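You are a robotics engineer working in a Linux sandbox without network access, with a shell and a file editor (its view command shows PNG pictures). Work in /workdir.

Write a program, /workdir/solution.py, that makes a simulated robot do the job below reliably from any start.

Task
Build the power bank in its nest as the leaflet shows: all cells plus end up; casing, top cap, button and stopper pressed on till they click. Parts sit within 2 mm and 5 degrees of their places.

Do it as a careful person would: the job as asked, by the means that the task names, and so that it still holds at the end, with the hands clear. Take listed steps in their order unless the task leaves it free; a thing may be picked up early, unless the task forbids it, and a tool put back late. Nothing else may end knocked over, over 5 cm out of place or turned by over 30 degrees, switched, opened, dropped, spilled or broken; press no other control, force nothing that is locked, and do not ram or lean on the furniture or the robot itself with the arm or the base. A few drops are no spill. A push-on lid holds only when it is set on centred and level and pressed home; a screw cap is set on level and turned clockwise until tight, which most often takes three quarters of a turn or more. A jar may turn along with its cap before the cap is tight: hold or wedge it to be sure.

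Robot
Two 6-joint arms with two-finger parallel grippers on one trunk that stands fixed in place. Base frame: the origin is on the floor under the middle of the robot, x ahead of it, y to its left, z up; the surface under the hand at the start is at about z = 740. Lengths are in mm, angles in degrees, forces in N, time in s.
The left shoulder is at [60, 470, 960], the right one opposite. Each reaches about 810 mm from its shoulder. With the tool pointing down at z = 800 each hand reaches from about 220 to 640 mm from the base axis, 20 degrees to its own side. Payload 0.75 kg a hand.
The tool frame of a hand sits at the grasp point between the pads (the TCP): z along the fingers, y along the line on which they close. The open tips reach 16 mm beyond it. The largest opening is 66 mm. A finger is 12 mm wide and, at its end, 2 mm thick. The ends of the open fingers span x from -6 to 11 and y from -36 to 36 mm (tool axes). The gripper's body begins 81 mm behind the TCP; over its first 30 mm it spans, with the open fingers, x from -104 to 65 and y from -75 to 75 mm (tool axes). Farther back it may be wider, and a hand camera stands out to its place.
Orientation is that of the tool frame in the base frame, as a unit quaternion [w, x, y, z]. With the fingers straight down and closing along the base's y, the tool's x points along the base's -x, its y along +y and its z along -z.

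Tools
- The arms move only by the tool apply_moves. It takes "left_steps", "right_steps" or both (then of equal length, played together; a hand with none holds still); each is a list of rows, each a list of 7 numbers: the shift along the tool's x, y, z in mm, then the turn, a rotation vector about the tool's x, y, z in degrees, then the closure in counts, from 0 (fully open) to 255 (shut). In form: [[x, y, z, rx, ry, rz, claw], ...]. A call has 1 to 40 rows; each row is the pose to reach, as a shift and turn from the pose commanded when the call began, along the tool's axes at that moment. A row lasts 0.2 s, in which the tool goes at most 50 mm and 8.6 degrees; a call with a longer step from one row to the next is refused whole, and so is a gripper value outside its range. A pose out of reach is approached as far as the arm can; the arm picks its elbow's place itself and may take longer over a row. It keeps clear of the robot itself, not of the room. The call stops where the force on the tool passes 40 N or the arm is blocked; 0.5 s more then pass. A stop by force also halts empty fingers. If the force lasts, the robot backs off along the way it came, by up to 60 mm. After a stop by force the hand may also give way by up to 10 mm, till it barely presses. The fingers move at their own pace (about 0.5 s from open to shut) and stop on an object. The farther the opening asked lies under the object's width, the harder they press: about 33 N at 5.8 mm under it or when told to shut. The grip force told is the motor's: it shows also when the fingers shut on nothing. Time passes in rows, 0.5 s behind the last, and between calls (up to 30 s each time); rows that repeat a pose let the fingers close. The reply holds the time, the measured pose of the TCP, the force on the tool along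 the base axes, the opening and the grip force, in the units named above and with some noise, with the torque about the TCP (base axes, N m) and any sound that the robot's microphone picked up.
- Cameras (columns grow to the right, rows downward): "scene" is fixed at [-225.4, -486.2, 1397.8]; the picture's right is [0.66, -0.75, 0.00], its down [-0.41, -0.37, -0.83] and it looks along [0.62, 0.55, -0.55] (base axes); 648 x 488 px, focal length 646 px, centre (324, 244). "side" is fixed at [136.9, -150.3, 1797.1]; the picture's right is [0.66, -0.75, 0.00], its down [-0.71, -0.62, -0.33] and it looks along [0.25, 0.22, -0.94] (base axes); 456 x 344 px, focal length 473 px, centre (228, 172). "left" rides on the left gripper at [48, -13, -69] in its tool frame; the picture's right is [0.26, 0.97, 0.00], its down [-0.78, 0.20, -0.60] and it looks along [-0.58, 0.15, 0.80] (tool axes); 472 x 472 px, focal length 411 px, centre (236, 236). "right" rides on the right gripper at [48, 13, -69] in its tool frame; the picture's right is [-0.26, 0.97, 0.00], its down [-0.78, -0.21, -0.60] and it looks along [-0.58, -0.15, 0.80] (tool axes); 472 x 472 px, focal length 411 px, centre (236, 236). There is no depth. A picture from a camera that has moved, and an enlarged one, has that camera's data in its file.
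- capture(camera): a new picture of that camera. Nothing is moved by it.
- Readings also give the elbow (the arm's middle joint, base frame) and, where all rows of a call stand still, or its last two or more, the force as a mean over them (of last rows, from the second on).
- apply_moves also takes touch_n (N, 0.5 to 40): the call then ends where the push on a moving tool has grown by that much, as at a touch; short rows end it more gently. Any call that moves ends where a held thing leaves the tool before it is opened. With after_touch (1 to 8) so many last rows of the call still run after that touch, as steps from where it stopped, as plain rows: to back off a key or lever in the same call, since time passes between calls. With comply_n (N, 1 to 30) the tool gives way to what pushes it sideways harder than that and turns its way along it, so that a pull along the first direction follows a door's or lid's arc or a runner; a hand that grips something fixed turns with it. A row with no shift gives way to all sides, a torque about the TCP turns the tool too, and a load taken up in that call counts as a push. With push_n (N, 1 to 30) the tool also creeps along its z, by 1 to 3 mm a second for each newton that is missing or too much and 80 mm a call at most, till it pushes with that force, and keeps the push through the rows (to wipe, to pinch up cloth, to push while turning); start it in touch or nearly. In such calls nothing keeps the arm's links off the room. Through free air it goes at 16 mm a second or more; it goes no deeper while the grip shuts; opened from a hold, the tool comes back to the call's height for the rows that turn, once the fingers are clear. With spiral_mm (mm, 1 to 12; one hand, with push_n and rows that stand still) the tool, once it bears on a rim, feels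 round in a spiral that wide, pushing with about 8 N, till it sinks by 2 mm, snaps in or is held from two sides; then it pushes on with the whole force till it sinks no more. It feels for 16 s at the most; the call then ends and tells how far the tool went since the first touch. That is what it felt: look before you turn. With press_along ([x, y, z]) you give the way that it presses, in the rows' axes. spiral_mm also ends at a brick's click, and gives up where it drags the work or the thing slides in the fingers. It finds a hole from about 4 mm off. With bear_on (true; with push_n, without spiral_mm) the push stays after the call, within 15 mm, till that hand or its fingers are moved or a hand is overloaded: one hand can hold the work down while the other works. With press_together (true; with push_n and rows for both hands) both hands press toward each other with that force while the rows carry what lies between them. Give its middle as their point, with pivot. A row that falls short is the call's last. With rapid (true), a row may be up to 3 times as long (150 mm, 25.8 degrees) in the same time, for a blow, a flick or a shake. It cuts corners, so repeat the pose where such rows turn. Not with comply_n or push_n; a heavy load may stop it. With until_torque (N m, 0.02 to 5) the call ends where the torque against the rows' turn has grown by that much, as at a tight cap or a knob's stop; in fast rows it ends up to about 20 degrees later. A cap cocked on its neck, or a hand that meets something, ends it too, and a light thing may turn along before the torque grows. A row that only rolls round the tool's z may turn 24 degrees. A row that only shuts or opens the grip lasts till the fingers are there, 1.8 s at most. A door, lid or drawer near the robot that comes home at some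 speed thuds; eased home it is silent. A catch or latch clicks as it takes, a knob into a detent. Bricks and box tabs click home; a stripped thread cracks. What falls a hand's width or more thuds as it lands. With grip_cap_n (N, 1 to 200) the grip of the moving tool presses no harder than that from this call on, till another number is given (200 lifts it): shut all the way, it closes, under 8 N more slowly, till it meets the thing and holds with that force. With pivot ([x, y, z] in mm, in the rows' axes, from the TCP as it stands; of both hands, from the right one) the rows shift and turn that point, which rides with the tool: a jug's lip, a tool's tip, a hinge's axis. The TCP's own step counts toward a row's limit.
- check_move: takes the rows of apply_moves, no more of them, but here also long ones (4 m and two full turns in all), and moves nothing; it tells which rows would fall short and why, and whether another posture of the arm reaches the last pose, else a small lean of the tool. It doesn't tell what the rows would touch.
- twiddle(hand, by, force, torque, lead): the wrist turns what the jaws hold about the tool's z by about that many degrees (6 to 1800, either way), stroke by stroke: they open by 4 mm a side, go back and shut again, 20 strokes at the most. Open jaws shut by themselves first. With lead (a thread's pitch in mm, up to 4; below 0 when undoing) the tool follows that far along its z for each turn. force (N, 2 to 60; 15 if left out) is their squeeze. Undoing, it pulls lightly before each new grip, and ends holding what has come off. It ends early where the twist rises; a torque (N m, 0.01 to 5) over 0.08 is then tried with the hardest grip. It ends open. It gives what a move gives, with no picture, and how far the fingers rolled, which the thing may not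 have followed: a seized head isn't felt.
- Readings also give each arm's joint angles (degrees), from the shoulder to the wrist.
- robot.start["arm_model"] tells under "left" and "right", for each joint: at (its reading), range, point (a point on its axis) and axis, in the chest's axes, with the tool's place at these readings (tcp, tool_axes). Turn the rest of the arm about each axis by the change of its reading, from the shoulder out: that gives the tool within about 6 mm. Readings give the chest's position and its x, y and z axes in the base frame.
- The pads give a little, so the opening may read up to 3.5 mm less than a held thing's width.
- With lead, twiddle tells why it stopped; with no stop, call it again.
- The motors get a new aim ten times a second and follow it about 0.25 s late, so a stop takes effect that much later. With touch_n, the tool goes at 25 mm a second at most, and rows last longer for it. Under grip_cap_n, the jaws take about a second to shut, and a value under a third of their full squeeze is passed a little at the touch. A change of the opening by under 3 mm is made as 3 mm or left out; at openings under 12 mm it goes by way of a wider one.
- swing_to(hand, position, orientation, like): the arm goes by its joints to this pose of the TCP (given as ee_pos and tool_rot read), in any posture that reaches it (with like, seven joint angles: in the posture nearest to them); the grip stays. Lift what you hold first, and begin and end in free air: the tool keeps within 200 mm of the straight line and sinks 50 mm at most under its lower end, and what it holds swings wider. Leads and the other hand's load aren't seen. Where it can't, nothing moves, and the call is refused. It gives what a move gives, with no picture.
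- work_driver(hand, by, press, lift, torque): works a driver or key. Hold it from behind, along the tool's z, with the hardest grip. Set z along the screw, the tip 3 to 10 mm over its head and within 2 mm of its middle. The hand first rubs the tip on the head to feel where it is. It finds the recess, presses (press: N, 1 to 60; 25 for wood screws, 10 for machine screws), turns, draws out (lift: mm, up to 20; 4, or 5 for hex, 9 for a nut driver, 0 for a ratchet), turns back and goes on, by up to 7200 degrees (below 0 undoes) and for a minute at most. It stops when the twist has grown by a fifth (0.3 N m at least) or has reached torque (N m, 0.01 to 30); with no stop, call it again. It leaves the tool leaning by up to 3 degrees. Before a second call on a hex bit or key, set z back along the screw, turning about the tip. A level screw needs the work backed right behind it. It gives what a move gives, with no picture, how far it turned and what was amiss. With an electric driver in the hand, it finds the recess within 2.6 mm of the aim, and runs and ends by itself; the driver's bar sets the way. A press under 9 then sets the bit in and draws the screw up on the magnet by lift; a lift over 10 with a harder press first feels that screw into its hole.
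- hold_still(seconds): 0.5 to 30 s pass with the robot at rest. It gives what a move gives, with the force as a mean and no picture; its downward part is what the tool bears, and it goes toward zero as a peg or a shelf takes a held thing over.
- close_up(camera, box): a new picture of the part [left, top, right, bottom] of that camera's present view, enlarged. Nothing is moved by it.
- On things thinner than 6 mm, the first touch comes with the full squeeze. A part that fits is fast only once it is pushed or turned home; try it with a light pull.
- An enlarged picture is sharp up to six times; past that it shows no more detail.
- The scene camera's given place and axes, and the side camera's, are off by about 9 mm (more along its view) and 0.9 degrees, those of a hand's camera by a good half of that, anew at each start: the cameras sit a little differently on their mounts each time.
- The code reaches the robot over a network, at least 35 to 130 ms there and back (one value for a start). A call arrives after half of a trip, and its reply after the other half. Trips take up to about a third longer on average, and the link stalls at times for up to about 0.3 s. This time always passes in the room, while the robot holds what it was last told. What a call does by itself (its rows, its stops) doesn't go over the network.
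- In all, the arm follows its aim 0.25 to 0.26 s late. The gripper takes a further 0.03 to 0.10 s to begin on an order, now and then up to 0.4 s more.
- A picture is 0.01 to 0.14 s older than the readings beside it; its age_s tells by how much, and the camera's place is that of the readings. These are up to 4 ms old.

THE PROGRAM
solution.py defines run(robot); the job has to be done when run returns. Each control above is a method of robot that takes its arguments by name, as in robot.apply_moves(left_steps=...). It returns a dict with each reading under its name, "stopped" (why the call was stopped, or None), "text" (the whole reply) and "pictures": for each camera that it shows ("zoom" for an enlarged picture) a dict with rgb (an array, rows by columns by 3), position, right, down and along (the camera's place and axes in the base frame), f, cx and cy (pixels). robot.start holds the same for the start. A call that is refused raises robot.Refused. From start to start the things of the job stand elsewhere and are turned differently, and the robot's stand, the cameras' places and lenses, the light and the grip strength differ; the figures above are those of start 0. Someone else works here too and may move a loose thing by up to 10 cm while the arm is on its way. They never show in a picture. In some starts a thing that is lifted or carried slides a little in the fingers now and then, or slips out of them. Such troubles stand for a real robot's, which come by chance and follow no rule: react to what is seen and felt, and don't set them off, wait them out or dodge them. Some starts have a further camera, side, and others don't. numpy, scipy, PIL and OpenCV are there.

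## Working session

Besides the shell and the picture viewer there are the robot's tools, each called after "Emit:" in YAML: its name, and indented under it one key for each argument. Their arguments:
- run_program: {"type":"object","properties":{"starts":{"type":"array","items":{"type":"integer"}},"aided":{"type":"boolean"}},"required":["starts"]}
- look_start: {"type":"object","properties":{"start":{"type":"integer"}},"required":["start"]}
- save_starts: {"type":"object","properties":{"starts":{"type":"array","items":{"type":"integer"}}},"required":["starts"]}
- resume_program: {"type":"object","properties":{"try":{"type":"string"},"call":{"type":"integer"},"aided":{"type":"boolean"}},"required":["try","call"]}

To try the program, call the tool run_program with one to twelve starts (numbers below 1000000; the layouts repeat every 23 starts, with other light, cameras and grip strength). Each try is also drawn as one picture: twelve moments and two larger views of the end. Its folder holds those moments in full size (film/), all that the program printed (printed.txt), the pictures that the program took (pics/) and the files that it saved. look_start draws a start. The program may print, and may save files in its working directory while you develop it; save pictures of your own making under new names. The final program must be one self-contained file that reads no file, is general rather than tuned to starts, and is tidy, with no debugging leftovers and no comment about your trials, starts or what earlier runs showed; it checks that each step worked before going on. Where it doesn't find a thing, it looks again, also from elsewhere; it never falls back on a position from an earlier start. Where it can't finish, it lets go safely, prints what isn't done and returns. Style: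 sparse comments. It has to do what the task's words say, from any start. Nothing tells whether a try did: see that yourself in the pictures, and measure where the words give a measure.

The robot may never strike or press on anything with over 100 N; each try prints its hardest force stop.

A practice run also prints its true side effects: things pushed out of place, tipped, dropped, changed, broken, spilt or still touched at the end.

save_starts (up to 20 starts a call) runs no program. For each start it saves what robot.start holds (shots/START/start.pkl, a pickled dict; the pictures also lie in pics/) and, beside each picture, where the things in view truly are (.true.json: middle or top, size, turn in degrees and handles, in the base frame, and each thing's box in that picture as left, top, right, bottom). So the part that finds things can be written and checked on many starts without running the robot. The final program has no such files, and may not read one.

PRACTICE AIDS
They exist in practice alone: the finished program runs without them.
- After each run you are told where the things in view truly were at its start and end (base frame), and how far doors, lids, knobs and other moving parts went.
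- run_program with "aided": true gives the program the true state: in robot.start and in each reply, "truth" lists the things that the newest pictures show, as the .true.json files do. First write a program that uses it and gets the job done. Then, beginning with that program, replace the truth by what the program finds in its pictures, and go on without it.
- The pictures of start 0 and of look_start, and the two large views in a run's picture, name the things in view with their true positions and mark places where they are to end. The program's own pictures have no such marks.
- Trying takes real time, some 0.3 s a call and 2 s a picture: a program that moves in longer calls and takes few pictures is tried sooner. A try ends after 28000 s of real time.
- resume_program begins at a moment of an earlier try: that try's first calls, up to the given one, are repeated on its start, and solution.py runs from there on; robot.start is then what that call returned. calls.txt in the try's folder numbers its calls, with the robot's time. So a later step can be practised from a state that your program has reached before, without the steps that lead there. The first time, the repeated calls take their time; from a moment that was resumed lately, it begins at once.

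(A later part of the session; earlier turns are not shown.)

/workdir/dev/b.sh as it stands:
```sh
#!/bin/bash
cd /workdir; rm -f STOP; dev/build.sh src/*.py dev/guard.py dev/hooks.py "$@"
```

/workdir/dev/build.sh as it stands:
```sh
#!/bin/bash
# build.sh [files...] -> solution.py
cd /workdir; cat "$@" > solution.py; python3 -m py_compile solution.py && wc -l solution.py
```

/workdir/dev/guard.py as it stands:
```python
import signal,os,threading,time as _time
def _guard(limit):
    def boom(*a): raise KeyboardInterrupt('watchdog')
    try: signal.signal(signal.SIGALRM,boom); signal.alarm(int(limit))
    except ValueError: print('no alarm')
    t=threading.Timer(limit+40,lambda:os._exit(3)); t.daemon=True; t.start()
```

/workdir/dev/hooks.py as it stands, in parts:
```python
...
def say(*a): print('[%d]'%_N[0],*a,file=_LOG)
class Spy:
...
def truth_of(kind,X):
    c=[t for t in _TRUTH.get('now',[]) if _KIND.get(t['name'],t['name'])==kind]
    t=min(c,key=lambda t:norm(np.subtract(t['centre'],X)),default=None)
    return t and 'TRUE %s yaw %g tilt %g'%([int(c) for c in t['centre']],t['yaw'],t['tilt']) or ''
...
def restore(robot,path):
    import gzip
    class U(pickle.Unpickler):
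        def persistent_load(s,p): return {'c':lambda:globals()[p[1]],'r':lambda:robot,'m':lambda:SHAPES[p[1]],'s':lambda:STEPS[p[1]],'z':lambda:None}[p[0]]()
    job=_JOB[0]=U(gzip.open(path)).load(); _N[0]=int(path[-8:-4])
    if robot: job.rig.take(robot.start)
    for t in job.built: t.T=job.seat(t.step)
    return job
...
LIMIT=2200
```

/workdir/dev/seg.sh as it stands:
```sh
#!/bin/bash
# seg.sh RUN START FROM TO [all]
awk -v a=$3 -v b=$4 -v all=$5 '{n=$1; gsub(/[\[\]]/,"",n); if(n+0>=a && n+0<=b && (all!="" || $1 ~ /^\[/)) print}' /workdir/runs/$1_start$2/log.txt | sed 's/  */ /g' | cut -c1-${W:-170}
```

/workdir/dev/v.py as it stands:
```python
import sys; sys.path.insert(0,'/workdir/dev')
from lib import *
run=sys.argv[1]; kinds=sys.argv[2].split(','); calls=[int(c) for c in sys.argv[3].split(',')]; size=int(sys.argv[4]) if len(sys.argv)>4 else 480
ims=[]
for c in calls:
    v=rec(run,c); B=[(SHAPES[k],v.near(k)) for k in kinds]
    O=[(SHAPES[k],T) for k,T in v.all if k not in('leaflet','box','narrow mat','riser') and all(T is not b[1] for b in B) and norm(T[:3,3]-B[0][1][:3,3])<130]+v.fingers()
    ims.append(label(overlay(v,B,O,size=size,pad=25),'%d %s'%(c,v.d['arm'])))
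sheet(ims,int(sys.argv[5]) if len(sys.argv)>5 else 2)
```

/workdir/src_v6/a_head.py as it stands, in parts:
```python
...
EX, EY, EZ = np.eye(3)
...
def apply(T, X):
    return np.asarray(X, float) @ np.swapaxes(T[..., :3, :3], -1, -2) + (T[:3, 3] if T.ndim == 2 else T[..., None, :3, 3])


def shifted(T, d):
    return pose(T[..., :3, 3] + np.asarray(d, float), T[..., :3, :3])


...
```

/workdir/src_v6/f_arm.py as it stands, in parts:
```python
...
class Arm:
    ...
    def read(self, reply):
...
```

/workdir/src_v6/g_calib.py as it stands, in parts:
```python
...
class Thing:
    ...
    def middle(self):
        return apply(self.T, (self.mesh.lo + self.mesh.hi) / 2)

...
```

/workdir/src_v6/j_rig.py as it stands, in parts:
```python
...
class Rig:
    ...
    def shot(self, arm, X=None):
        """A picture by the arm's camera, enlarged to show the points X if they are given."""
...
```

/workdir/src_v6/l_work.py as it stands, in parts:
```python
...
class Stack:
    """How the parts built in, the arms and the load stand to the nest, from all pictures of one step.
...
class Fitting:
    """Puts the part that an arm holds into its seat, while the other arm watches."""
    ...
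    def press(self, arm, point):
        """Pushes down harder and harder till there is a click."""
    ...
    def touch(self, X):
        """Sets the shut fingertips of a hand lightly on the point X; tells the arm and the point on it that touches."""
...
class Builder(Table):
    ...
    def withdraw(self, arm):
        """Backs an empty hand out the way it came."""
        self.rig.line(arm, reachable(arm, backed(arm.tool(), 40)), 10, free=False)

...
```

```bash
cd /workdir; cat > dev/x40.py <<'E'

def run(robot):
    _guard(LIMIT); robot=Spy(robot)
    job=restore(robot,'/workdir/runs/035_start59/st/0563.pkl'); cap=job.built.pop(); job.loose.append(cap)
    f=Fitting.__new__(Fitting); f.job,f.rig,f.step,f.arm,f.thing=job,job.rig,cap.step,job.arms[1],cap
    f.place,f.axes,f.gate,f.clicks=cap.T,job.nest.T[:3,:3],cap.step.gates[0],99; f.stack,f.watcher=Stack(job,cap.T[:3,3]),None
    cap.T=shifted(cap.T,3*EZ)
    a,p=f.touch(apply(cap.T,(0,0,10))); f.press(a,p); job.withdraw(a); job.rig.shot(a); say(truth_of('top cap',cap.middle()))
    print(open('log.txt').read())
E
dev/b.sh dev/x40.py
```

```text
2846 solution.py
```

Emit:
resume_program:
  try: "035_start59"
  call: 563
  aided: true

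```text
start 59: the program ran to its end; ended at 782 s after 15 calls; force stops 0; side effects: none; picture: runs/036_start59/film.png
truly, at the start (base frame, mm): bottom cap middle [337.0, 148.0, 750.0], turned 111.0 degrees; green contact plate middle [393.0, 234.0, 754.0], turned -90.0 degrees; black cell holder middle [496.0, 219.0, 752.0], turned -46.0 degrees; round cell middle [572.0, -10.0, 772.0], turned -106.0 degrees; round cell middle [422.0, -156.0, 778.0], turned -12.0 degrees; round cell middle [572.0, -245.0, 778.0], turned -90.0 degrees; round cell middle [650.0, -275.0, 772.0], turned 21.0 degrees; round cell middle [530.0, -323.0, 778.0], turned 89.0 degrees; orange cell holder middle [344.0, -23.0, 748.0], turned 161.0 degrees; red contact plate middle [508.0, -245.0, 754.0], turned -90.0 degrees; control board middle [452.0, -245.0, 758.0], turned -90.0 degrees; outer casing middle [576.0, 234.0, 787.0], turned -90.0 degrees; top cap middle [596.0, -414.0, 745.0], turned 46.0 degrees; power button middle [350.0, -162.0, 752.0], turned -20.0 degrees; dust stopper middle [404.0, -344.0, 752.0], turned 179.0 degrees; flat battery pack middle [365.0, -560.0, 756.0], turned -90.0 degrees
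truly, at the end (base frame, mm): bottom cap middle [490.0, -25.0, 755.0], turned -90.0 degrees; green contact plate middle [490.0, -25.0, 755.0], turned 90.0 degrees; black cell holder middle [490.0, -25.0, 761.0], turned -90.0 degrees; round cell middle [490.0, -66.0, 789.0], turned -60.0 degrees; round cell middle [489.0, -5.0, 789.0], turned -104.0 degrees; round cell middle [489.0, -26.0, 789.0], turned -61.0 degrees; round cell middle [489.0, 15.0, 789.0], turned 7.0 degrees; round cell middle [489.0, -46.0, 789.0], turned -13.0 degrees; orange cell holder middle [490.0, -25.0, 819.0], turned -90.0 degrees; red contact plate middle [489.0, -25.0, 823.0], turned -90.0 degrees; control board middle [490.0, -25.0, 829.0], turned -90.0 degrees; outer casing middle [490.0, -25.0, 795.0], turned -90.0 degrees; top cap middle [490.0, -25.0, 838.0], turned -90.0 degrees; power button middle [350.0, -162.0, 752.0], turned -20.0 degrees; dust stopper middle [404.0, -344.0, 752.0], turned 179.0 degrees; leaflet middle [719.0, -25.0, 873.0], turned -90.0 degrees
   564 t766 r n3 [487.8, -25.8, 877.9] F [-6.7, -6.9, 0.4] w 65.9 0.0 
   565 t767 r n0 [487.6, -25.3, 878.3] F [-0.4, -0.7, -0.7] w 65.9 0.0 
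[566] stack 1 s0.00 n0 guide [-0.  0. -0.] [ 0. -0. -0.] r [ 0.3 -0.1  0.1 -0.   0.   0. ]
   567 t768 r n1 [487.6, -25.3, 878.8] F [2.0, 2.0, 0.1] w 0.0 26.1 {'grip_cap_n': 200}
   568 t770 r n5 [488.0, -24.8, 860.3] F [1.4, 0.9, 2.1] w 0.0 25.9 
[568] DIP
   569 t771 r n2 [487.7, -25.3, 857.8] F [-6.9, -6.0, 1.2] w 0.0 26.2 
[569] DIP
   570 t772 r n2 [488.2, -25.0, 857.8] F [0.4, -0.1, 3.8] w 0.0 26.1 
   571 t773 r n4 [488.0, -25.2, 857.5] F [1.4, 2.5, 7.9] w 0.0 25.5 
   572 t775 r n4 [488.0, -24.9, 857.2] F [6.5, 6.3, 18.1] w 0.0 25.8 
   573 t776 r n4 [487.1, -25.5, 857.1] F [-3.0, -1.2, 19.4] w 0.0 25.4 
   574 t777 r n4 [487.4, -25.5, 856.8] F [11.5, 10.9, 30.9] w 0.0 26.0 
   575 t779 r n4 [486.0, -25.8, 856.8] F [-2.8, 0.7, 28.9] w 0.0 26.0 
   576 t780 r n4 [486.8, -25.3, 860.0] F [-0.2, -0.3, 0.1] w 0.0 26.4 
[576] PRESSED top cap False
   577 t782 r n5 [486.7, -38.9, 898.8] F [8.1, 6.9, -0.7] w 0.0 25.3 
[578] TRUE [490, -25, 838] yaw -90 tilt 0
```

```bash
cd /workdir; echo ---39; W=160 dev/seg.sh 035 39 385 500 | grep -E "PICK|LOOK|STEER|ENTERED|LOWERED|TROUBLE|BUILT|GRIPPED|NOWATCH" | head -40; W=170 dev/seg.sh 035 39 440 470 | grep -E "locate|stack" | head -12
```

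```text
---39
[386] BUILT cell 7 sim 576 real 806 cpu 50 mem 257
[386] PICK cell right cost 3.1 last at [-1.8 0. 45. ] z [-0.5 0. -0.87] 32.0 32.0
[395] GRIPPED 16.7 32.9 want 18
[400] LOOK cell h [30.2] off [[4.1, 4.1], [36.8, 36.8]]
[405] LOOK cell h [15.1] off [[3.4, 3.4], [-2.7, -2.7]]
[411] LOOK cell h [9.8] off [[-0.3, -0.3], [0.3, 0.3]]
[415] LOOK cell h [15.4] off [[-1.0, -1.0], [0.7, 0.7]]
[421] LOOK cell h [9.9] off [[-0.3, -0.3], [-0.3, -0.3]]
[425] LOOK cell h [18.] off [[-1.0, -1.0], [1.0, 1.0]]
[431] LOOK cell h [10.] off [[-0.6, -0.6], [0.5, 0.5]]
[435] LOOK cell h [14.6] off [[0.8, 0.8], [-0.4, -0.4]]
[442] LOOK cell h [10.2] off [[-0.2, -0.2], [0.8, 0.8]]
[446] LOOK cell h [18.3] off [[-1.7, -1.7], [1.9, 1.9]]
[454] LOOK cell h [10.] off [[-1.2, -1.2], [-5.3, -5.3]]
[458] LOOK cell h [19.4] off [[-0.9, -0.9], [3.0, 3.0]]
[470] LOOK cell h [10.1] off [[0.2, 0.2], [0.3, 0.3]]
[474] LOOK cell h [16.9] off [[-0.8, -0.8], [1.8, 1.8]]
[479] LOOK cell h [10.1] off [[-0.8, -0.8], [0.6, 0.6]]
[483] LOOK cell h [16.7] off [[-2.0, -2.0], [0.9, 0.9]]
[491] LOOK cell h [10.] off [[0.6, 0.6], [-0.0, -0.0]]
[495] LOOK cell h [16.3] off [[-0.6, -0.6], [0.4, 0.4]]
[496] TROUBLE Trouble('the cell does not go in') in ['deliver', 'run', 'put_in', 'enter']
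[442] locate cell s0.60 n440 moved [ 0.4 0.5 -0.1 0.4 -0.3 0. ] [488. -65.1 798.9] yaw -120.0 tilt 2.0 TRUE [487, -65, 799] yaw 3 tilt 3
[442] stack 2 s0.41 n474 guide [-0.7 -0.4 -0.1] [ 0.1 -1.4 0.1] r [ 0.1 -0.2 -0.1 -0. -0. 0. ] l [-0.1 0.1 -0.3 -0.1 0. -0.1]
[446] locate cell s0.62 n427 moved [-0.6 -0.1 -0.1 -0.1 0.5 0. ] [489.5 -63.6 807.1] yaw -119.9 tilt 1.7 TRUE [489, -64, 807] yaw 3 tilt 3
[446] stack 2 s0.39 n470 guide [-0.7 -0.4 -0. ] [ 0.1 -1.3 0.1] r [ 0.1 -0.4 -0.1 -0. -0.1 0. ] l [-0.1 0.1 -0.3 -0.1 0. -0.1]
[454] locate cell s0.63 n415 moved [-6.2 0.2 0.1 0.2 5.5 0.1] [485.5 -64.4 798.7] yaw -120.6 tilt 4.6 TRUE [488, -65, 799] yaw 3 tilt 3
[454] stack 2 s0.40 n505 guide [-0.4 -0.6 -0.1] [ 0.1 -1.6 0. ] r [ 0.4 -0.4 -0.2 0. -0.1 0. ] l [-0.2 0.1 -0.3 -0.1 0. -0.1]
[458] locate cell s0.59 n405 moved [ 6.4 -0.4 -0. -0.3 -5.7 0. ] [490.1 -64.6 808.2] yaw -120.4 tilt 2.1 TRUE [489, -64, 808] yaw 3 tilt 3
[458] stack 2 s0.34 n518 guide [-0.4 -0.5 0. ] [ 0.1 -1.5 -0. ] r [ 0.2 -0.6 -0.2 0. -0.2 0. ] l [-0.2 0.1 -0.3 -0.1 0. -0.1]
[470] locate cell s0.60 n430 moved [-0.5 -0.4 -0. -0.3 0.4 -0.1] [487.5 -65.4 799. ] yaw -120.0 tilt 1.8 TRUE [487, -65, 799] yaw 3 tilt 3
[470] stack 2 s0.41 n480 guide [-0.4 -0.4 0.1] [ 0.1 -1.6 -0.1] r [ 0.2 -0.6 -0.1 0. -0.2 0. ] l [-0.2 0.1 -0.3 -0.1 0. -0.1]
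```

```bash
cd /workdir; python3 dev/v.py 035_start39 "cell,black holder,bottom cap" 410,411,469,470,490,491 470 3; W=170 dev/seg.sh 035 39 496 640 | grep -E "PICK|ENTERED|LOWERED|TROUBLE|BUILT|GRIPPED|PUT|SEEN" | head; grep -E "stack 2|SEEN|BUILT" runs/035_start39/log.txt | sed -n '8,32p' | cut -c1-130
```

```text
[496] TROUBLE Trouble('the cell does not go in') in ['deliver', 'run', 'put_in', 'enter']
[596] TROUBLE Trouble('the cell does not go in') in ['deliver', 'run', 'put_in', 'enter']
[598] PUT cell
[606] PICK cell right cost 2.5 last at [-0.6 0. 44.6] z [-0.17 0. -0.98] 32.0 32.0
[609] PICK cell right cost 2.5 last at [-0.6 0. 44.6] z [-0.17 0. -0.98] 32.0 32.0
[618] GRIPPED 16.7 33.1 want 18
[640] LOWERED cell True [0.6]
[640] ENTERED cell 11.2 [0.6] low 0.0
[142] stack 2 s0.39 n642 guide [-0.3 -0.5 -0.2] [ 0.1 -0.7  0.1] l [-0.1 -0.1 -0.1 -0.1 -0.2  0.1] r [-0.5 -1.   0.8  0.2  0.5 -0.
[147] stack 2 s0.49 n849 guide [-0.2 -0.5 -0.2] [ 0.1 -0.8  0.1] l [ 0.3 -0.5 -0.2 -0.1 -0.2  0. ] r [-0.5 -1.   0.9  0.2  0.6 -0.
[147] SEEN green plate z [-0.1 -0.3 -0.1 -0.3] xy [[-0.4, -0.3], [-0.4, -0.2]] TRUE [489, -24, 755] yaw -90 tilt 0
[147] BUILT green plate 2 sim 265 real 373 cpu 33 mem 257
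[166] stack 2 s0.44 n790 guide [-0.3 -0.6 -0.1] [ 0.  -0.3  0.1] l [ 0.5 -0.4  0.1  0.1 -0.5 -0.1] r [ 0.  -0.6  0.4  0.1  0.4 -0.
[176] stack 2 s0.49 n631 guide [-0.3 -0.7 -0.2] [ 0.  -0.5  0.2] l [ 0.5 -0.1 -0.1  0.2 -0.4 -0. ] r [ 0.1 -0.9  0.4  0.1  0.5 -0.
[180] stack 2 s0.45 n774 guide [-0.3 -0.6 -0.2] [ 0.  -0.6  0.2] l [ 0.5 -0.1  0.   0.2 -0.5 -0. ] r [ 0.1 -0.6  0.4  0.2  0.5  0.
[192] stack 2 s0.51 n606 guide [-0.3 -0.5 -0.2] [-0.  -0.7  0.4] l [ 0.3 -0.1  0.   0.2 -0.4 -0. ] r [ 0.2 -0.8  0.4  0.2  0.5  0.
[196] stack 2 s0.43 n776 guide [-0.3 -0.5 -0.2] [ 0.  -0.8  0.3] l [ 0.5 -0.3  0.1  0.2 -0.4 -0. ] r [ 0.1 -0.7  0.4  0.2  0.6  0.
[208] stack 2 s0.59 n615 guide [-0.3 -0.6 -0.2] [ 0.  -1.   0.2] l [ 0.4 -0.1  0.2  0.2 -0.4 -0.1] r [ 0.2 -0.8  0.4  0.2  0.7  0.
[213] stack 2 s0.58 n879 guide [-0.4 -0.3 -0.2] [-0.1 -1.3 -0. ] l [ 0.4 -0.2  0.1  0.1 -0.5  0. ] r [ 0.2 -0.8  0.4  0.2  0.7  0.
[213] SEEN black holder z [-0.1  0.4 -0.   0.5] xy [[0.0, -0.1], [0.0, -0.2]] TRUE [490, -25, 762] yaw -90 tilt 0
[213] BUILT black holder 3 sim 336 real 479 cpu 38 mem 257
[235] stack 2 s0.61 n595 guide [-0.3 -0.3 -0.1] [ 0.  -0.2  0.1] l [-0.   0.2  0.   0.  -0.2  0. ] r [-0.4 -0.7  0.6  0.1  0.2 -0.
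[246] stack 2 s0.59 n801 guide [-0.2  0.4 -0.1] [-0.  -0.3  0.1] l [ 0.3 -0.1 -0.3 -0.  -0.2  0. ] r [-0.3 -0.7  0.6  0.1  0.3 -0.
[246] SEEN cell z [0.8] xy [[0.1, -0.7], [0.1, -0.7]] TRUE [490, 16, 789] yaw 23 tilt 0
[246] BUILT cell 4 sim 385 real 543 cpu 40 mem 257
[266] stack 2 s0.57 n727 guide [0.  0.1 0. ] [ 0.1 -0.   0.4] r [ 0.  -0.5 -0.3  0.  -0.  -0.1] l [ 0.   0.6 -0.1 -0.1  0.   0.1]
[276] stack 2 s0.57 n860 guide [ 0.3  0.7 -0. ] [ 0.1 -0.2  0.1] r [ 0.2 -0.  -0.3 -0.   0.1  0. ] l [-0.   0.3 -0.  -0.  -0.   0.
[276] SEEN cell z [0.5] xy [[-0.6, 1.5], [-0.6, 1.5]] TRUE [491, -5, 789] yaw 164 tilt 0
[276] BUILT cell 5 sim 433 real 605 cpu 43 mem 257
[296] stack 2 s0.54 n648 guide [0.3 0.2 0.1] [0.1 0.2 0.5] r [ 0.  -0.5 -0.3 -0.  -0.1 -0. ] l [-0.4  0.5 -0.5 -0.1  0.1  0.1]
[306] stack 2 s0.54 n742 guide [ 0.3  0.4 -0.2] [ 0.2 -0.1  0.2] r [-0.  -0.1 -0.7 -0.1 -0.   0. ] l [-0.4  0.5 -0.5 -0.1  0.1  0.
[306] SEEN cell z [0.5] xy [[0.1, 0.9], [0.1, 0.9]] TRUE [490, -26, 789] yaw 59 tilt 0
[306] BUILT cell 6 sim 475 real 657 cpu 45 mem 257
```

View /workdir/tmp/m1.png

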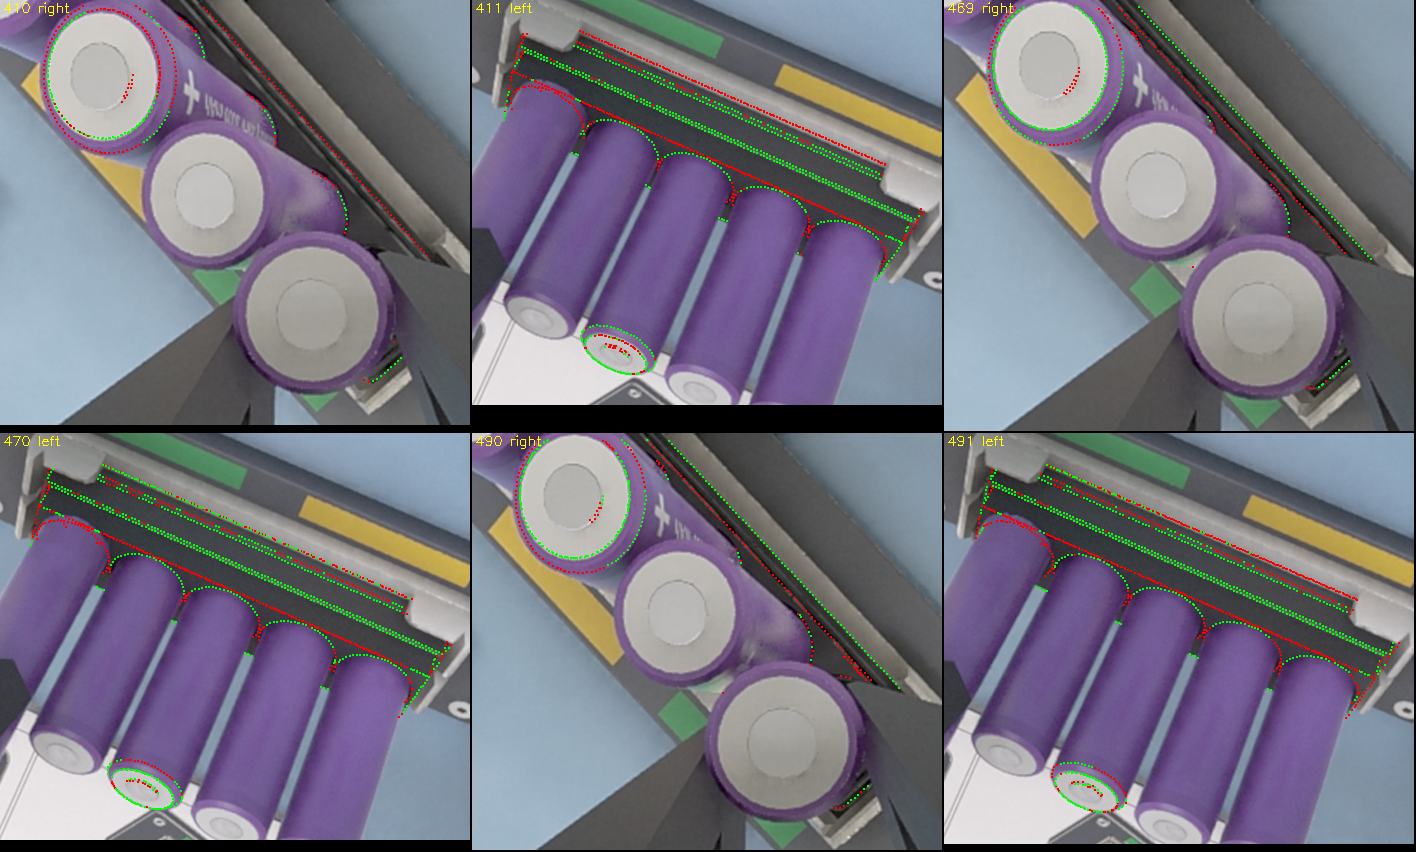

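```bash
cd /workdir; for f in runs/03[45]_start*/log.txt; do awk -v f=${f:6:11} '/locate cell/{t=$0; sub(/.*\] \[/,"",t); loc=t} /DIP/{d=1} /ENTERED|PICK/{d=0} /LOOK cell/{ if(d){ s=$0; sub(/.*LOOK cell/,"",s); print f, s, "|", loc}; d=0}' $f; done | sed 's/  */ /g' | cut -c1-150 | head -50
```

```text
34_start10/ h [10.] off [[-0.6, -0.6], [-0.1, -0.1]] | 484.1 83. 798.8] yaw -104.8 tilt 1.0 TRUE [490, 75, 799] yaw -90 tilt 1
34_start11/ h [9.5] off [[-0.6, -0.6], [0.2, 0.2]] | 492.8 111. 798. ] yaw 119.3 tilt 1.6 TRUE [491, 117, 799] yaw 40 tilt 0
34_start11/ h [10.8] off [[-0.1, -0.1], [1.0, 1.0]] | 493.3 90.2 799.7] yaw -90.2 tilt 0.8 TRUE [492, 96, 799] yaw 154 tilt 1
34_start11/ h [10.5] off [[1.2, 1.2], [1.9, 1.9]] | 492.9 68.4 800.1] yaw -104.1 tilt 3.1 TRUE [492, 74, 799] yaw -51 tilt 3
34_start11/ h [9.5] off [[0.5, 0.5], [1.9, 1.9]] | 494.9 68.7 798.2] yaw -105.7 tilt 0.9 TRUE [492, 74, 798] yaw -53 tilt 1
34_start11/ h [11.3] off [[1.4, 1.4], [1.9, 1.9]] | 496.9 66.3 800.3] yaw -109.7 tilt 3.8 TRUE [496, 72, 800] yaw -54 tilt 3
34_start11/ h [10.8] off [[0.6, 0.6], [2.5, 2.5]] | 496.5 67.9 799.5] yaw -106.9 tilt 2.0 TRUE [495, 73, 800] yaw -50 tilt 1
34_start11/ h [10.8] off [[0.6, 0.6], [0.7, 0.7]] | 493.6 47.7 799.6] yaw -107.4 tilt 1.5 TRUE [492, 53, 800] yaw -3 tilt 1
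34_start11/ h [10.1] off [[0.5, 0.5], [0.2, 0.2]] | 492.4 48.2 798.7] yaw -104.8 tilt 0.5 TRUE [491, 53, 799] yaw 0 tilt 1
34_start11/ h [10.9] off [[-0.4, -0.4], [1.3, 1.3]] | 494.3 28.8 799.9] yaw -106.7 tilt 0.9 TRUE [493, 35, 800] yaw 41 tilt 1
34_start2/l h [10.7] off [[-0.8, -0.8], [0.1, 0.1]] | 485.2 117.5 799.8] yaw 60.1 tilt 0.5 TRUE [491, 117, 799] yaw 106 tilt 1
34_start2/l h [9.7] off [[0.8, 0.8], [0.1, 0.1]] | 485.5 33.1 798.2] yaw -104.2 tilt 1.5 TRUE [491, 33, 799] yaw 157 tilt 1
34_start2/l h [10.7] off [[0.0, 0.0], [1.1, 1.1]] | 486.1 33.7 799.7] yaw -104.9 tilt 0.4 TRUE [492, 33, 800] yaw 156 tilt 0
34_start2/l h [9.5] off [[0.4, 0.4], [-0.9, -0.9]] | 484.1 33.8 798.1] yaw -103.4 tilt 1.6 TRUE [489, 34, 798] yaw 158 tilt 2
34_start2/l h [10.4] off [[-0.0, -0.0], [1.7, 1.7]] | 486.3 34. 799.1] yaw -104.3 tilt 0.8 TRUE [492, 34, 800] yaw 157 tilt 1
34_start23/ h [9.7] off [[0.7, 0.7], [0.1, 0.1]] | 438.2 69.6 798.5] yaw -106.0 tilt 0.9 TRUE [440, 75, 799] yaw -152 tilt 2
34_start24/ h [10.7] off [[0.8, 0.8], [0.6, 0.6]] | 490.4 94.7 799.8] yaw -104.6 tilt 0.3 TRUE [492, 94, 800] yaw -156 tilt 1
34_start28/ h [10.6] off [[-0.4, -0.4], [0.6, 0.6]] | 495.8 113.1 799.8] yaw 76.3 tilt 0.6 TRUE [492, 117, 799] yaw -165 tilt 0
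34_start28/ h [9.9] off [[-0.6, -0.6], [2.0, 2.0]] | 497.6 51.9 798.9] yaw -105.4 tilt 0.6 TRUE [492, 55, 799] yaw -116 tilt 1
34_start28/ h [10.] off [[-0.2, -0.2], [-0.0, -0.0]] | 495.2 51.5 799. ] yaw -104.7 tilt 0.4 TRUE [491, 55, 799] yaw -116 tilt 1
34_start3/l h [10.5] off [[-0.1, -0.1], [-0.0, -0.0]] | 485.2 90.2 799.4] yaw -105.7 tilt 0.6 TRUE [491, 96, 799] yaw 76 tilt 1
34_start3/l h [9.9] off [[-0.2, -0.2], [-0.3, -0.3]] | 484.3 89.8 798.6] yaw -105.4 tilt 0.7 TRUE [490, 95, 799] yaw 77 tilt 2
34_start3/l h [9.5] off [[-0.1, -0.1], [-0.6, -0.6]] | 483.6 89.2 798.1] yaw -105.4 tilt 1.0 TRUE [488, 95, 798] yaw 77 tilt 2
34_start3/l h [10.6] off [[-0.0, -0.0], [1.0, 1.0]] | 485.3 89. 799.4] yaw -106.0 tilt 0.9 TRUE [491, 95, 799] yaw 76 tilt 2
34_start3/l h [10.5] off [[1.2, 1.2], [0.0, 0.0]] | 484.5 88. 798.9] yaw -105.0 tilt 1.0 TRUE [489, 94, 799] yaw 77 tilt 3
34_start3/l h [10.9] off [[-1.5, -1.5], [0.8, 0.8]] | 485.6 90.3 799.8] yaw -106.7 tilt 0.4 TRUE [491, 96, 800] yaw 75 tilt 1
34_start3/l h [10.4] off [[-0.1, -0.1], [-1.3, -1.3]] | 484.4 88.1 799.2] yaw -106.9 tilt 2.3 TRUE [489, 94, 799] yaw 75 tilt 2
34_start3/l h [11.3] off [[0.3, 0.3], [3.0, 3.0]] | 487.1 89.3 800. ] yaw -105.6 tilt 1.3 TRUE [492, 95, 800] yaw 77 tilt 3
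34_start3/l h [10.8] off [[-0.2, -0.2], [-2.5, -2.5]] | 482.4 69.6 799.9] yaw 75.3 tilt 1.0 TRUE [487, 75, 800] yaw -14 tilt 1
34_start3/l h [9.9] off [[0.1, 0.1], [0.4, 0.4]] | 485.1 26.1 798.8] yaw -107.6 tilt 3.5 TRUE [491, 32, 799] yaw -10 tilt 3
34_start3/l h [9.8] off [[0.6, 0.6], [-1.2, -1.2]] | 483.1 27.3 798.6] yaw -105.6 tilt 0.8 TRUE [488, 33, 799] yaw -8 tilt 1
34_start30/ h [10.1] off [[-0.8, -0.8], [-1.0, -1.0]] | 435.7 147. 798.9] yaw -104.6 tilt 1.2 TRUE [440, 147, 799] yaw -81 tilt 2
34_start32/ h [10.9] off [[1.0, 1.0], [0.6, 0.6]] | 489. -11.3 800. ] yaw -105.2 tilt 0.6 TRUE [491, -6, 800] yaw -112 tilt 1
34_start4/l h [10.4] off [[-0.6, -0.6], [1.6, 1.6]] | 490.1 96.2 799. ] yaw 90.9 tilt 1.6 TRUE [491, 96, 800] yaw -51 tilt 1
34_start6/l h [9.5] off [[-0.1, -0.1], [-0.1, -0.1]] | 537.9 66.8 798.2] yaw 165.0 tilt 1.4 TRUE [540, 67, 798] yaw -39 tilt 1
34_start6/l h [10.5] off [[0.2, 0.2], [0.3, 0.3]] | 539. 66.7 799.6] yaw 164.9 tilt 0.8 TRUE [541, 67, 797] yaw -39 tilt 0
34_start6/l h [8.5] off [[-0.1, -0.1], [3.7, 3.7]] | 540.8 25.8 797.4] yaw -105.6 tilt 3.2 TRUE [541, 25, 797] yaw -112 tilt 1
35_start31/ h [17.2] off [[-1.0, -1.0], [-4.6, -4.6]] | 484.9 -3.3 806.1] yaw -104.7 tilt 4.6 
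35_start35/ h [9.9] off [[0.4, 0.4], [3.0, 3.0]] | 536.4 113. 798.6] yaw 119.4 tilt 0.8 TRUE [543, 116, 799] yaw -146 tilt 2
35_start35/ h [10.9] off [[-0.1, -0.1], [1.0, 1.0]] | 534.7 93.3 799.9] yaw 89.7 tilt 1.3 TRUE [543, 96, 799] yaw -164 tilt 2
35_start35/ h [11.] off [[0.4, 0.4], [0.5, 0.5]] | 534.9 93.3 799.9] yaw 88.8 tilt 1.1 TRUE [542, 96, 799] yaw -164 tilt 2
35_start38/ h [10.3] off [[0.5, 0.5], [0.6, 0.6]] | 492.6 216.3 799.8] yaw -15.2 tilt 0.9 TRUE [491, 215, 799] yaw 129 tilt 2
35_start39/ h [10.1] off [[-0.8, -0.8], [1.2, 1.2]] | 490.1 -44.2 799.2] yaw -104.5 tilt 0.4 TRUE [489, -48, 799] yaw 18 tilt 8
35_start39/ h [10.4] off [[0.0, 0.0], [-1.8, -1.8]] | 487.5 -45.2 798.8] yaw -105.0 tilt 1.2 TRUE [486, -49, 800] yaw 18 tilt 8
35_start39/ h [10.3] off [[-1.5, -1.5], [0.6, 0.6]] | 488.7 -44.1 798.9] yaw -104.4 tilt 0.6 TRUE [488, -48, 799] yaw 18 tilt 7
35_start39/ h [10.7] off [[-1.8, -1.8], [0.0, 0.0]] | 489.2 -44.8 799.1] yaw -107.3 tilt 2.8 TRUE [489, -49, 800] yaw 16 tilt 7
35_start39/ h [9.8] off [[-0.3, -0.3], [0.3, 0.3]] | 488.3 -65.2 798.9] yaw -119.5 tilt 1.1 TRUE [487, -65, 799] yaw 4 tilt 5
35_start39/ h [9.9] off [[-0.3, -0.3], [-0.3, -0.3]] | 487.4 -64.8 798.7] yaw -119.4 tilt 0.4 TRUE [487, -65, 799] yaw 4 tilt 4
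35_start39/ h [10.] off [[-0.6, -0.6], [0.5, 0.5]] | 487.8 -64.6 798.8] yaw -119.4 tilt 1.4 TRUE [487, -65, 799] yaw 4 tilt 3
35_start39/ h [10.2] off [[-0.2, -0.2], [0.8, 0.8]] | 488. -65.1 798.9] yaw -120.0 tilt 2.0 TRUE [487, -65, 799] yaw 3 tilt 3
```

```bash
cd /workdir; sed -n 31,60p dev/lib.py | cut -c1-260; W=170 dev/seg.sh 035 39 306 345 | grep -E "PICK|LOOK|locate|GRIPPED" | head -20;  W=170 dev/seg.sh 035 39 386 412 | grep -E "PICK|LOOK|locate|GRIPPED" | head -20
```

```text
    for a in range(int(np.ceil(xr[0]/grid))*grid,int(xr[1]),grid):
        x=int((a-xr[0])*s); cv2.line(o,(x,0),(x,9999),(0,0,255),1); [cv2.putText(k,str(a),(x+1,10),0,.35,(255,0,0),1) for k in(im,o)]
    for a in range(int(np.ceil(yr[0]/grid))*grid,int(yr[1]),grid):
        x=int((yr[1]-a)*s); cv2.line(o,(0,x),(9999,x),(0,0,255),1); [cv2.putText(k,str(a),(0,x-1),0,.35,(255,0,0),1) for k in(im,o)]
    return cv2.addWeighted(im,.75,o,.25,0)
I4=np.eye(4)
def survey(s):
    f=glob.glob('/workdir/runs/01[678]_start%d/survey.pkl'%s)[0]
    st,P,L=pickle.load(open(f,'rb'))
    for p in P: p['pic']['rgb']=cv2.imdecode(p['pic']['rgb'],1)
    return st,P
def shots_of(s):
    st,P=survey(s); A=[Arm(n,st) for n in('left','right')]; S=[]
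    for p in P:
        k=int(p['arm']=='right'); A[k].q=p['q'][k]; A[k].width=p['w']; S.append(Shot(p['pic'],A[k])); S[-1].tag=p['tag']
    T={}
    for p in P:
        for t in p['truth']: T[(t['name'],tuple(t['centre']))]=t
    return A,S,list(T.values())
KIND={'bottom cap':'bottom cap','green contact plate':'green plate','black cell holder':'black holder','round cell':'cell','orange cell holder':'orange holder','red contact plate':'red plate','control board':'board','outer casing':'casing','top cap':'top cap',
def calibrated(s,verbose=False):
    A,S,T=shots_of(s)
    F=[(sh,sight_nest(sh)) for sh in S[:12]]; F=[x for x in F if x[1]]
    nest=Thing('nest',levelled(max(F,key=lambda x:x[1].score)[1].T,750))
    G=[Sighting(sh,nest,f) for sh,f in F]; anch={nest:(nest.T,spread((100,100,.2),(.05,.05,20)))}
    calibrate(A,G,anch); sc=[]
    for sh in S[12:]:
        sh.place(); f=sight_nest(sh,nest); sc.append(f.score if f else 0)
        if f: G.append(Sighting(sh,nest,f)); calibrate(A,G,anch)
    for sh in S: sh.place()
[306] PICK cell right cost 2.7 last at [-1.8 0. 45. ] z [-0.5 0. -0.87] 32.0 32.0
[311] locate cell s0.71 n186 moved [ 0.3 -0.2 0.5 -0.1 -0.3 0. ] [402.1 78.9 773.1] yaw -136.3 tilt 0.5 TRUE [403, 79, 772] yaw -14 tilt 0
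[318] GRIPPED 16.7 33.2 want 18
[320] locate cell s0.72 n308 moved [ 7.9 2.9 -0.3 2.8 -6.8 0.1] [406.4 79.6 797.9] yaw -136.5 tilt 7.5 TRUE [403, 78, 798] yaw -14 tilt 1
[324] locate cell s0.72 n308 moved [ 0.2 0.4 0.1 0.4 -0.2 0. ] [519.9 -51.7 814.1] yaw -105.2 tilt 0.1 TRUE [519, -56, 814] yaw 17 tilt 8
[324] LOOK cell h [25.2] off [[6.6, 6.6], [31.8, 31.8]]
[329] locate cell s0.44 n513 moved [-1.7 0.5 -0.4 0.5 1.4 -0. ] [487.3 -45.1 805. ] yaw -104.6 tilt 2.0 TRUE [487, -49, 806] yaw 18 tilt 8
[329] LOOK cell h [16.2] off [[-0.4, -0.4], [-2.3, -2.3]]
[334] locate cell s0.42 n515 moved [ 0.9 -0.4 0.4 -0.4 -0.7 -0. ] [490.1 -44.2 799.2] yaw -104.5 tilt 0.4 TRUE [489, -48, 799] yaw 18 tilt 8
[334] LOOK cell h [10.1] off [[-0.8, -0.8], [1.2, 1.2]]
[338] locate cell s0.47 n505 moved [ 0.7 0.3 0. 0.2 -0.6 0. ] [490.4 -43.6 806.6] yaw -104.4 tilt 0.8 TRUE [490, -48, 807] yaw 18 tilt 8
[338] LOOK cell h [17.7] off [[-1.8, -1.8], [2.2, 2.2]]
[343] locate cell s0.47 n516 moved [-0.6 -0.4 -0.2 -0.4 0.5 -0. ] [487.5 -45.2 798.8] yaw -105.0 tilt 1.2 TRUE [486, -49, 800] yaw 18 tilt 8
[343] LOOK cell h [10.4] off [[0.0, 0.0], [-1.8, -1.8]]
[386] PICK cell right cost 3.1 last at [-1.8 0. 45. ] z [-0.5 0. -0.87] 32.0 32.0
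[390] locate cell s0.68 n183 moved [ 0.4 -0.4 0.8 -0.2 -0.2 0. ] [557.8 -43.3 773.2] yaw -107.2 tilt 0.2 TRUE [559, -43, 772] yaw 16 tilt 0
[395] GRIPPED 16.7 32.9 want 18
[397] locate cell s0.71 n311 moved [ 5.7 4.1 0.6 3.6 -5.1 0. ] [559.4 -41.2 796.2] yaw -106.9 tilt 5.9 TRUE [558, -43, 796] yaw 16 tilt 1
[400] locate cell s0.69 n311 moved [ 0.5 0.5 0.1 0.4 -0.5 0. ] [522.2 -69.8 819.2] yaw -119.9 tilt 1.1 TRUE [522, -72, 819] yaw 3 tilt 6
[400] LOOK cell h [30.2] off [[4.1, 4.1], [36.8, 36.8]]
[405] locate cell s0.59 n417 moved [-1.3 -3.4 0.1 -3.1 1.2 0. ] [485.1 -67.2 804.1] yaw -120.0 tilt 3.6 TRUE [484, -68, 804] yaw 3 tilt 7
[405] LOOK cell h [15.1] off [[3.4, 3.4], [-2.7, -2.7]]
[411] locate cell s0.59 n441 moved [-0.5 -0.3 -0. -0.3 0.5 0.2] [488.3 -65.2 798.9] yaw -119.5 tilt 1.1 TRUE [487, -65, 799] yaw 4 tilt 5
[411] LOOK cell h [9.8] off [[-0.3, -0.3], [0.3, 0.3]]
```

```bash
cd /workdir; sed -n '/^def edge_candidates/,$p' src/d_vision.py; sed -n '/^def rec/,/^def [a-z]*(/p' dev/lib.py | cut -c1-250
```

```text
def edge_candidates(view, u, n, steps, reach, most=4):
    """Offsets along n at which the picture shows a step like the expected one, and how well it does."""
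    t = np.arange(-reach - 2, reach + 3)
    line = u[:, None] + t[None, :, None] * n[:, None]
    side = (n[:, ::-1] * (1.5, -1.5))[:, None]
    c = (view.sample(line) + view.sample(line + side) + view.sample(line - side)) / 3
    slope = norm(c[:, 2:] - c[:, :-2])
    left, mid, right = slope[:, :-2], slope[:, 1:-1], slope[:, 2:]
    logs = tone(c)
    change = logs[:, 4:] - logs[:, :-4]
    score = np.maximum(likeness(change, steps, 0.07), likeness(hue(change), hue(steps), 0.05, 0.17))
    score *= (mid >= left) & (mid > right) & (mid > 2.0) & view.inside(line[:, 2:-2], 2)
    offset = t[2:-2] + 0.5 * (left - right) / np.minimum(left - 2 * mid + right, -1e-6)
    best = np.argsort(-score * (1 - 0.3 * (t[2:-2] / reach) ** 2), 1)[:, :most]
    score = np.take_along_axis(score, best, 1)
    return np.where(score > 0, np.take_along_axis(offset, best, 1), 0), score


def edge_jacobian(view, X, n, origin):
    Xc = apply(inv(view.T), X)
    g = np.c_[n, -np.sum(n * Xc[:, :2], 1) / Xc[:, 2]] * (view.f / Xc[:, 2:]) @ view.T[:3, :3].T
    return np.c_[g, np.cross(X - origin, g) * np.pi / 180]


def match_edges(J, offset, score, d, prior, past, sigmas, weight):
    """Improves the nudges d till edges meet their candidates; also tells how well each does, and the information gained."""
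    for sigma in sigmas:
        r = offset - (d @ J.T)[..., None]
        w = score * np.exp(-0.5 * (r / sigma) ** 2)
        found = w.max(-1)
        w *= weight * min(1, 1 / sigma) / (w.sum(-1, keepdims=True) + 0.25)
        H = J.T @ (w.sum(-1)[..., None] * J)
        d = d + np.linalg.solve(H + prior, ((w * r).sum(-1) @ J - (past + d) @ prior)[..., None])[..., 0]
    return d, found, H


SCATTER = np.random.default_rng(0).normal(size=(800, 6))


class Fit:
    """The pose T at which a rigid group of (mesh, pose in the group) best matches the views.

    cov is the covariance of the guess; others are (mesh, pose) that may hide the group.
    score is the share of expected edge points found, info what the pictures alone tell about T.
    """

    def __init__(self, views, group, guess, cov, others=(), count=300, rounds=4):
        self.T, self.score, self.points, self.info = guess, 0.0, 0, np.zeros((6, 6))
        prior, search = np.linalg.inv(cov), cov
        for _ in range(rounds):
            bodies = [(mesh, self.T @ local) for mesh, local in group]
            rows = []
            for view in views:
                X, u, n, steps, _ = visible_edges(view, bodies, [*others, *view.fingers()], count)
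                if len(X):
                    J = edge_jacobian(view, X, n, self.T[:3, 3])
                    sigma = np.percentile(np.sqrt(np.sum(J @ search * J, 1)), 90)
                    reach = int(np.clip(2.5 * sigma + 2, 4, 45))
                    rows.append((J, *edge_candidates(view, u, n, steps, reach), np.full(len(J), reach)))
            if sum(len(r[0]) for r in rows) < 12:
                self.score, self.points = 0.0, 0
                return
            J, offset, score, reach = (np.concatenate(x) for x in zip(*rows))
            step = self.settle(J, offset, score, reach.max(), search, prior, gap(self.T, guess))
            self.T = nudged(self.T, step)
            motion = np.abs(J @ step).max()
            if motion < 1.0:
                break
            search = np.linalg.inv(prior + J.T @ J / len(J) / min(0.4 * motion + 0.7, 6) ** 2)

    def settle(self, J, offset, score, reach, search, prior, past):
        # Edges of a rare direction, such as a long part's ends, get as much say as all the others.
        leverage = np.sum(J @ np.linalg.inv(J.T @ J + np.linalg.inv(search) * len(J) / 4) * J, 1)
        say = leverage / leverage.sum() / 2 + 0.5 / len(J)
        d = np.zeros((1, 6))
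        width = max(reach / 6, 1.2)
        if reach > 5:
            some = np.unique(np.searchsorted(np.cumsum(say), (np.arange(160) + 0.5) / 160))
            t = np.arange(-reach - 1, reach + 2)
            root = np.linalg.cholesky(search).T
            for sigma, scale, kept in ((width, 1.2, 20), (max(width / 2, 1.0), 0.4, 8)):
                table = (score[some, None] * np.exp(-0.5 * ((t[:, None] - offset[some, None]) / sigma) ** 2)).max(-1)
                table[:, [0, -1]] = 0
                tries = np.r_[d, np.resize(d, SCATTER.shape) + SCATTER @ root * scale]
                at = np.clip(np.rint(tries @ J[some].T).astype(int) + reach + 1, 0, len(t) - 1)
                d = tries[np.argsort(-table[np.arange(len(table)), at].sum(1))[:kept]]
            d = np.r_[d, np.zeros((1, 6))]
        sigmas = np.r_[np.geomspace(max(0.7 * width, 1.3), 0.7, 4 if reach <= 5 else 7), 0.6, 0.6]
        d, found, H = match_edges(J, offset, score, d, prior, past, sigmas, 0.5)
        best = np.argmax(found @ say * min(len(J), 80) - 0.5 * np.sum((past + d) @ prior * (past + d), 1))
        self.score, self.points, self.info = found[best] @ say, len(J), H[best]
        return d[best]

def rectify(view,T,z,xr,yr,s,grid=5,g=0.6):
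    u=(np.arange(xr[0]*s,xr[1]*s)+.5)/s; v=(np.arange(yr[1]*s,yr[0]*s,-1)-.5)/s
    X=apply(T,np.stack(np.broadcast_arrays(u[None],v[:,None],z),-1))
    q=(view.project(X)-.5).astype(np.float32)
    im=cv2.remap(np.ascontiguousarray(view.rgb[...,::-1]),q[...,0],q[...,1],cv2.INTER_CUBIC); im=(255*(im/255.)**g).astype(np.uint8); o=im.copy()
    for a in range(int(np.ceil(xr[0]/grid))*grid,int(xr[1]),grid):
        x=int((a-xr[0])*s); cv2.line(o,(x,0),(x,9999),(0,0,255),1); [cv2.putText(k,str(a),(x+1,10),0,.35,(255,0,0),1) for k in(im,o)]
    for a in range(int(np.ceil(yr[0]/grid))*grid,int(yr[1]),grid):
        x=int((yr[1]-a)*s); cv2.line(o,(0,x),(9999,x),(0,0,255),1); [cv2.putText(k,str(a),(0,x-1),0,.35,(255,0,0),1) for k in(im,o)]
    return cv2.addWeighted(im,.75,o,.25,0)
I4=np.eye(4)
def survey(s):
def rec(run,call):
    d=pickle.load(open(glob.glob('/workdir/runs/%s/shots/%04d.pkl'%(run,call))[0],'rb'))
    v=Shot.__new__(Shot); v.rgb=cv2.imdecode(d['rgb'],1); v.f,v.centre,v.T=d['f'],d['centre'],d['T']; v.size=np.array(v.rgb.shape[1::-1])
    F=[(m,T) for a in d['fingers'] for m,T in zip(FINGERS.values(),a)]; v.fingers=lambda:F; v.d=d; v.masks={}; v.balance=np.ones(3,np.float32)
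    v.all=[(k,T) for k,T in d['things']+d['load']]
    v.near=lambda kind,X=None:min((T for k,T in v.all if k==kind),key=lambda T:norm(T[:3,3]-(X if X is not None else [T2 for k2,T2 in v.all if k2=='nest'][0][:3,3])))
    v.others=lambda T0:[(SHAPES[k],T) for k,T in v.all if T is not T0 and k not in('leaflet','box','narrow mat','riser') and norm(T[:3,3]-T0[:3,3])<130]
    return v
def wire(view,bodies,others,box,sc,g=.55):
```

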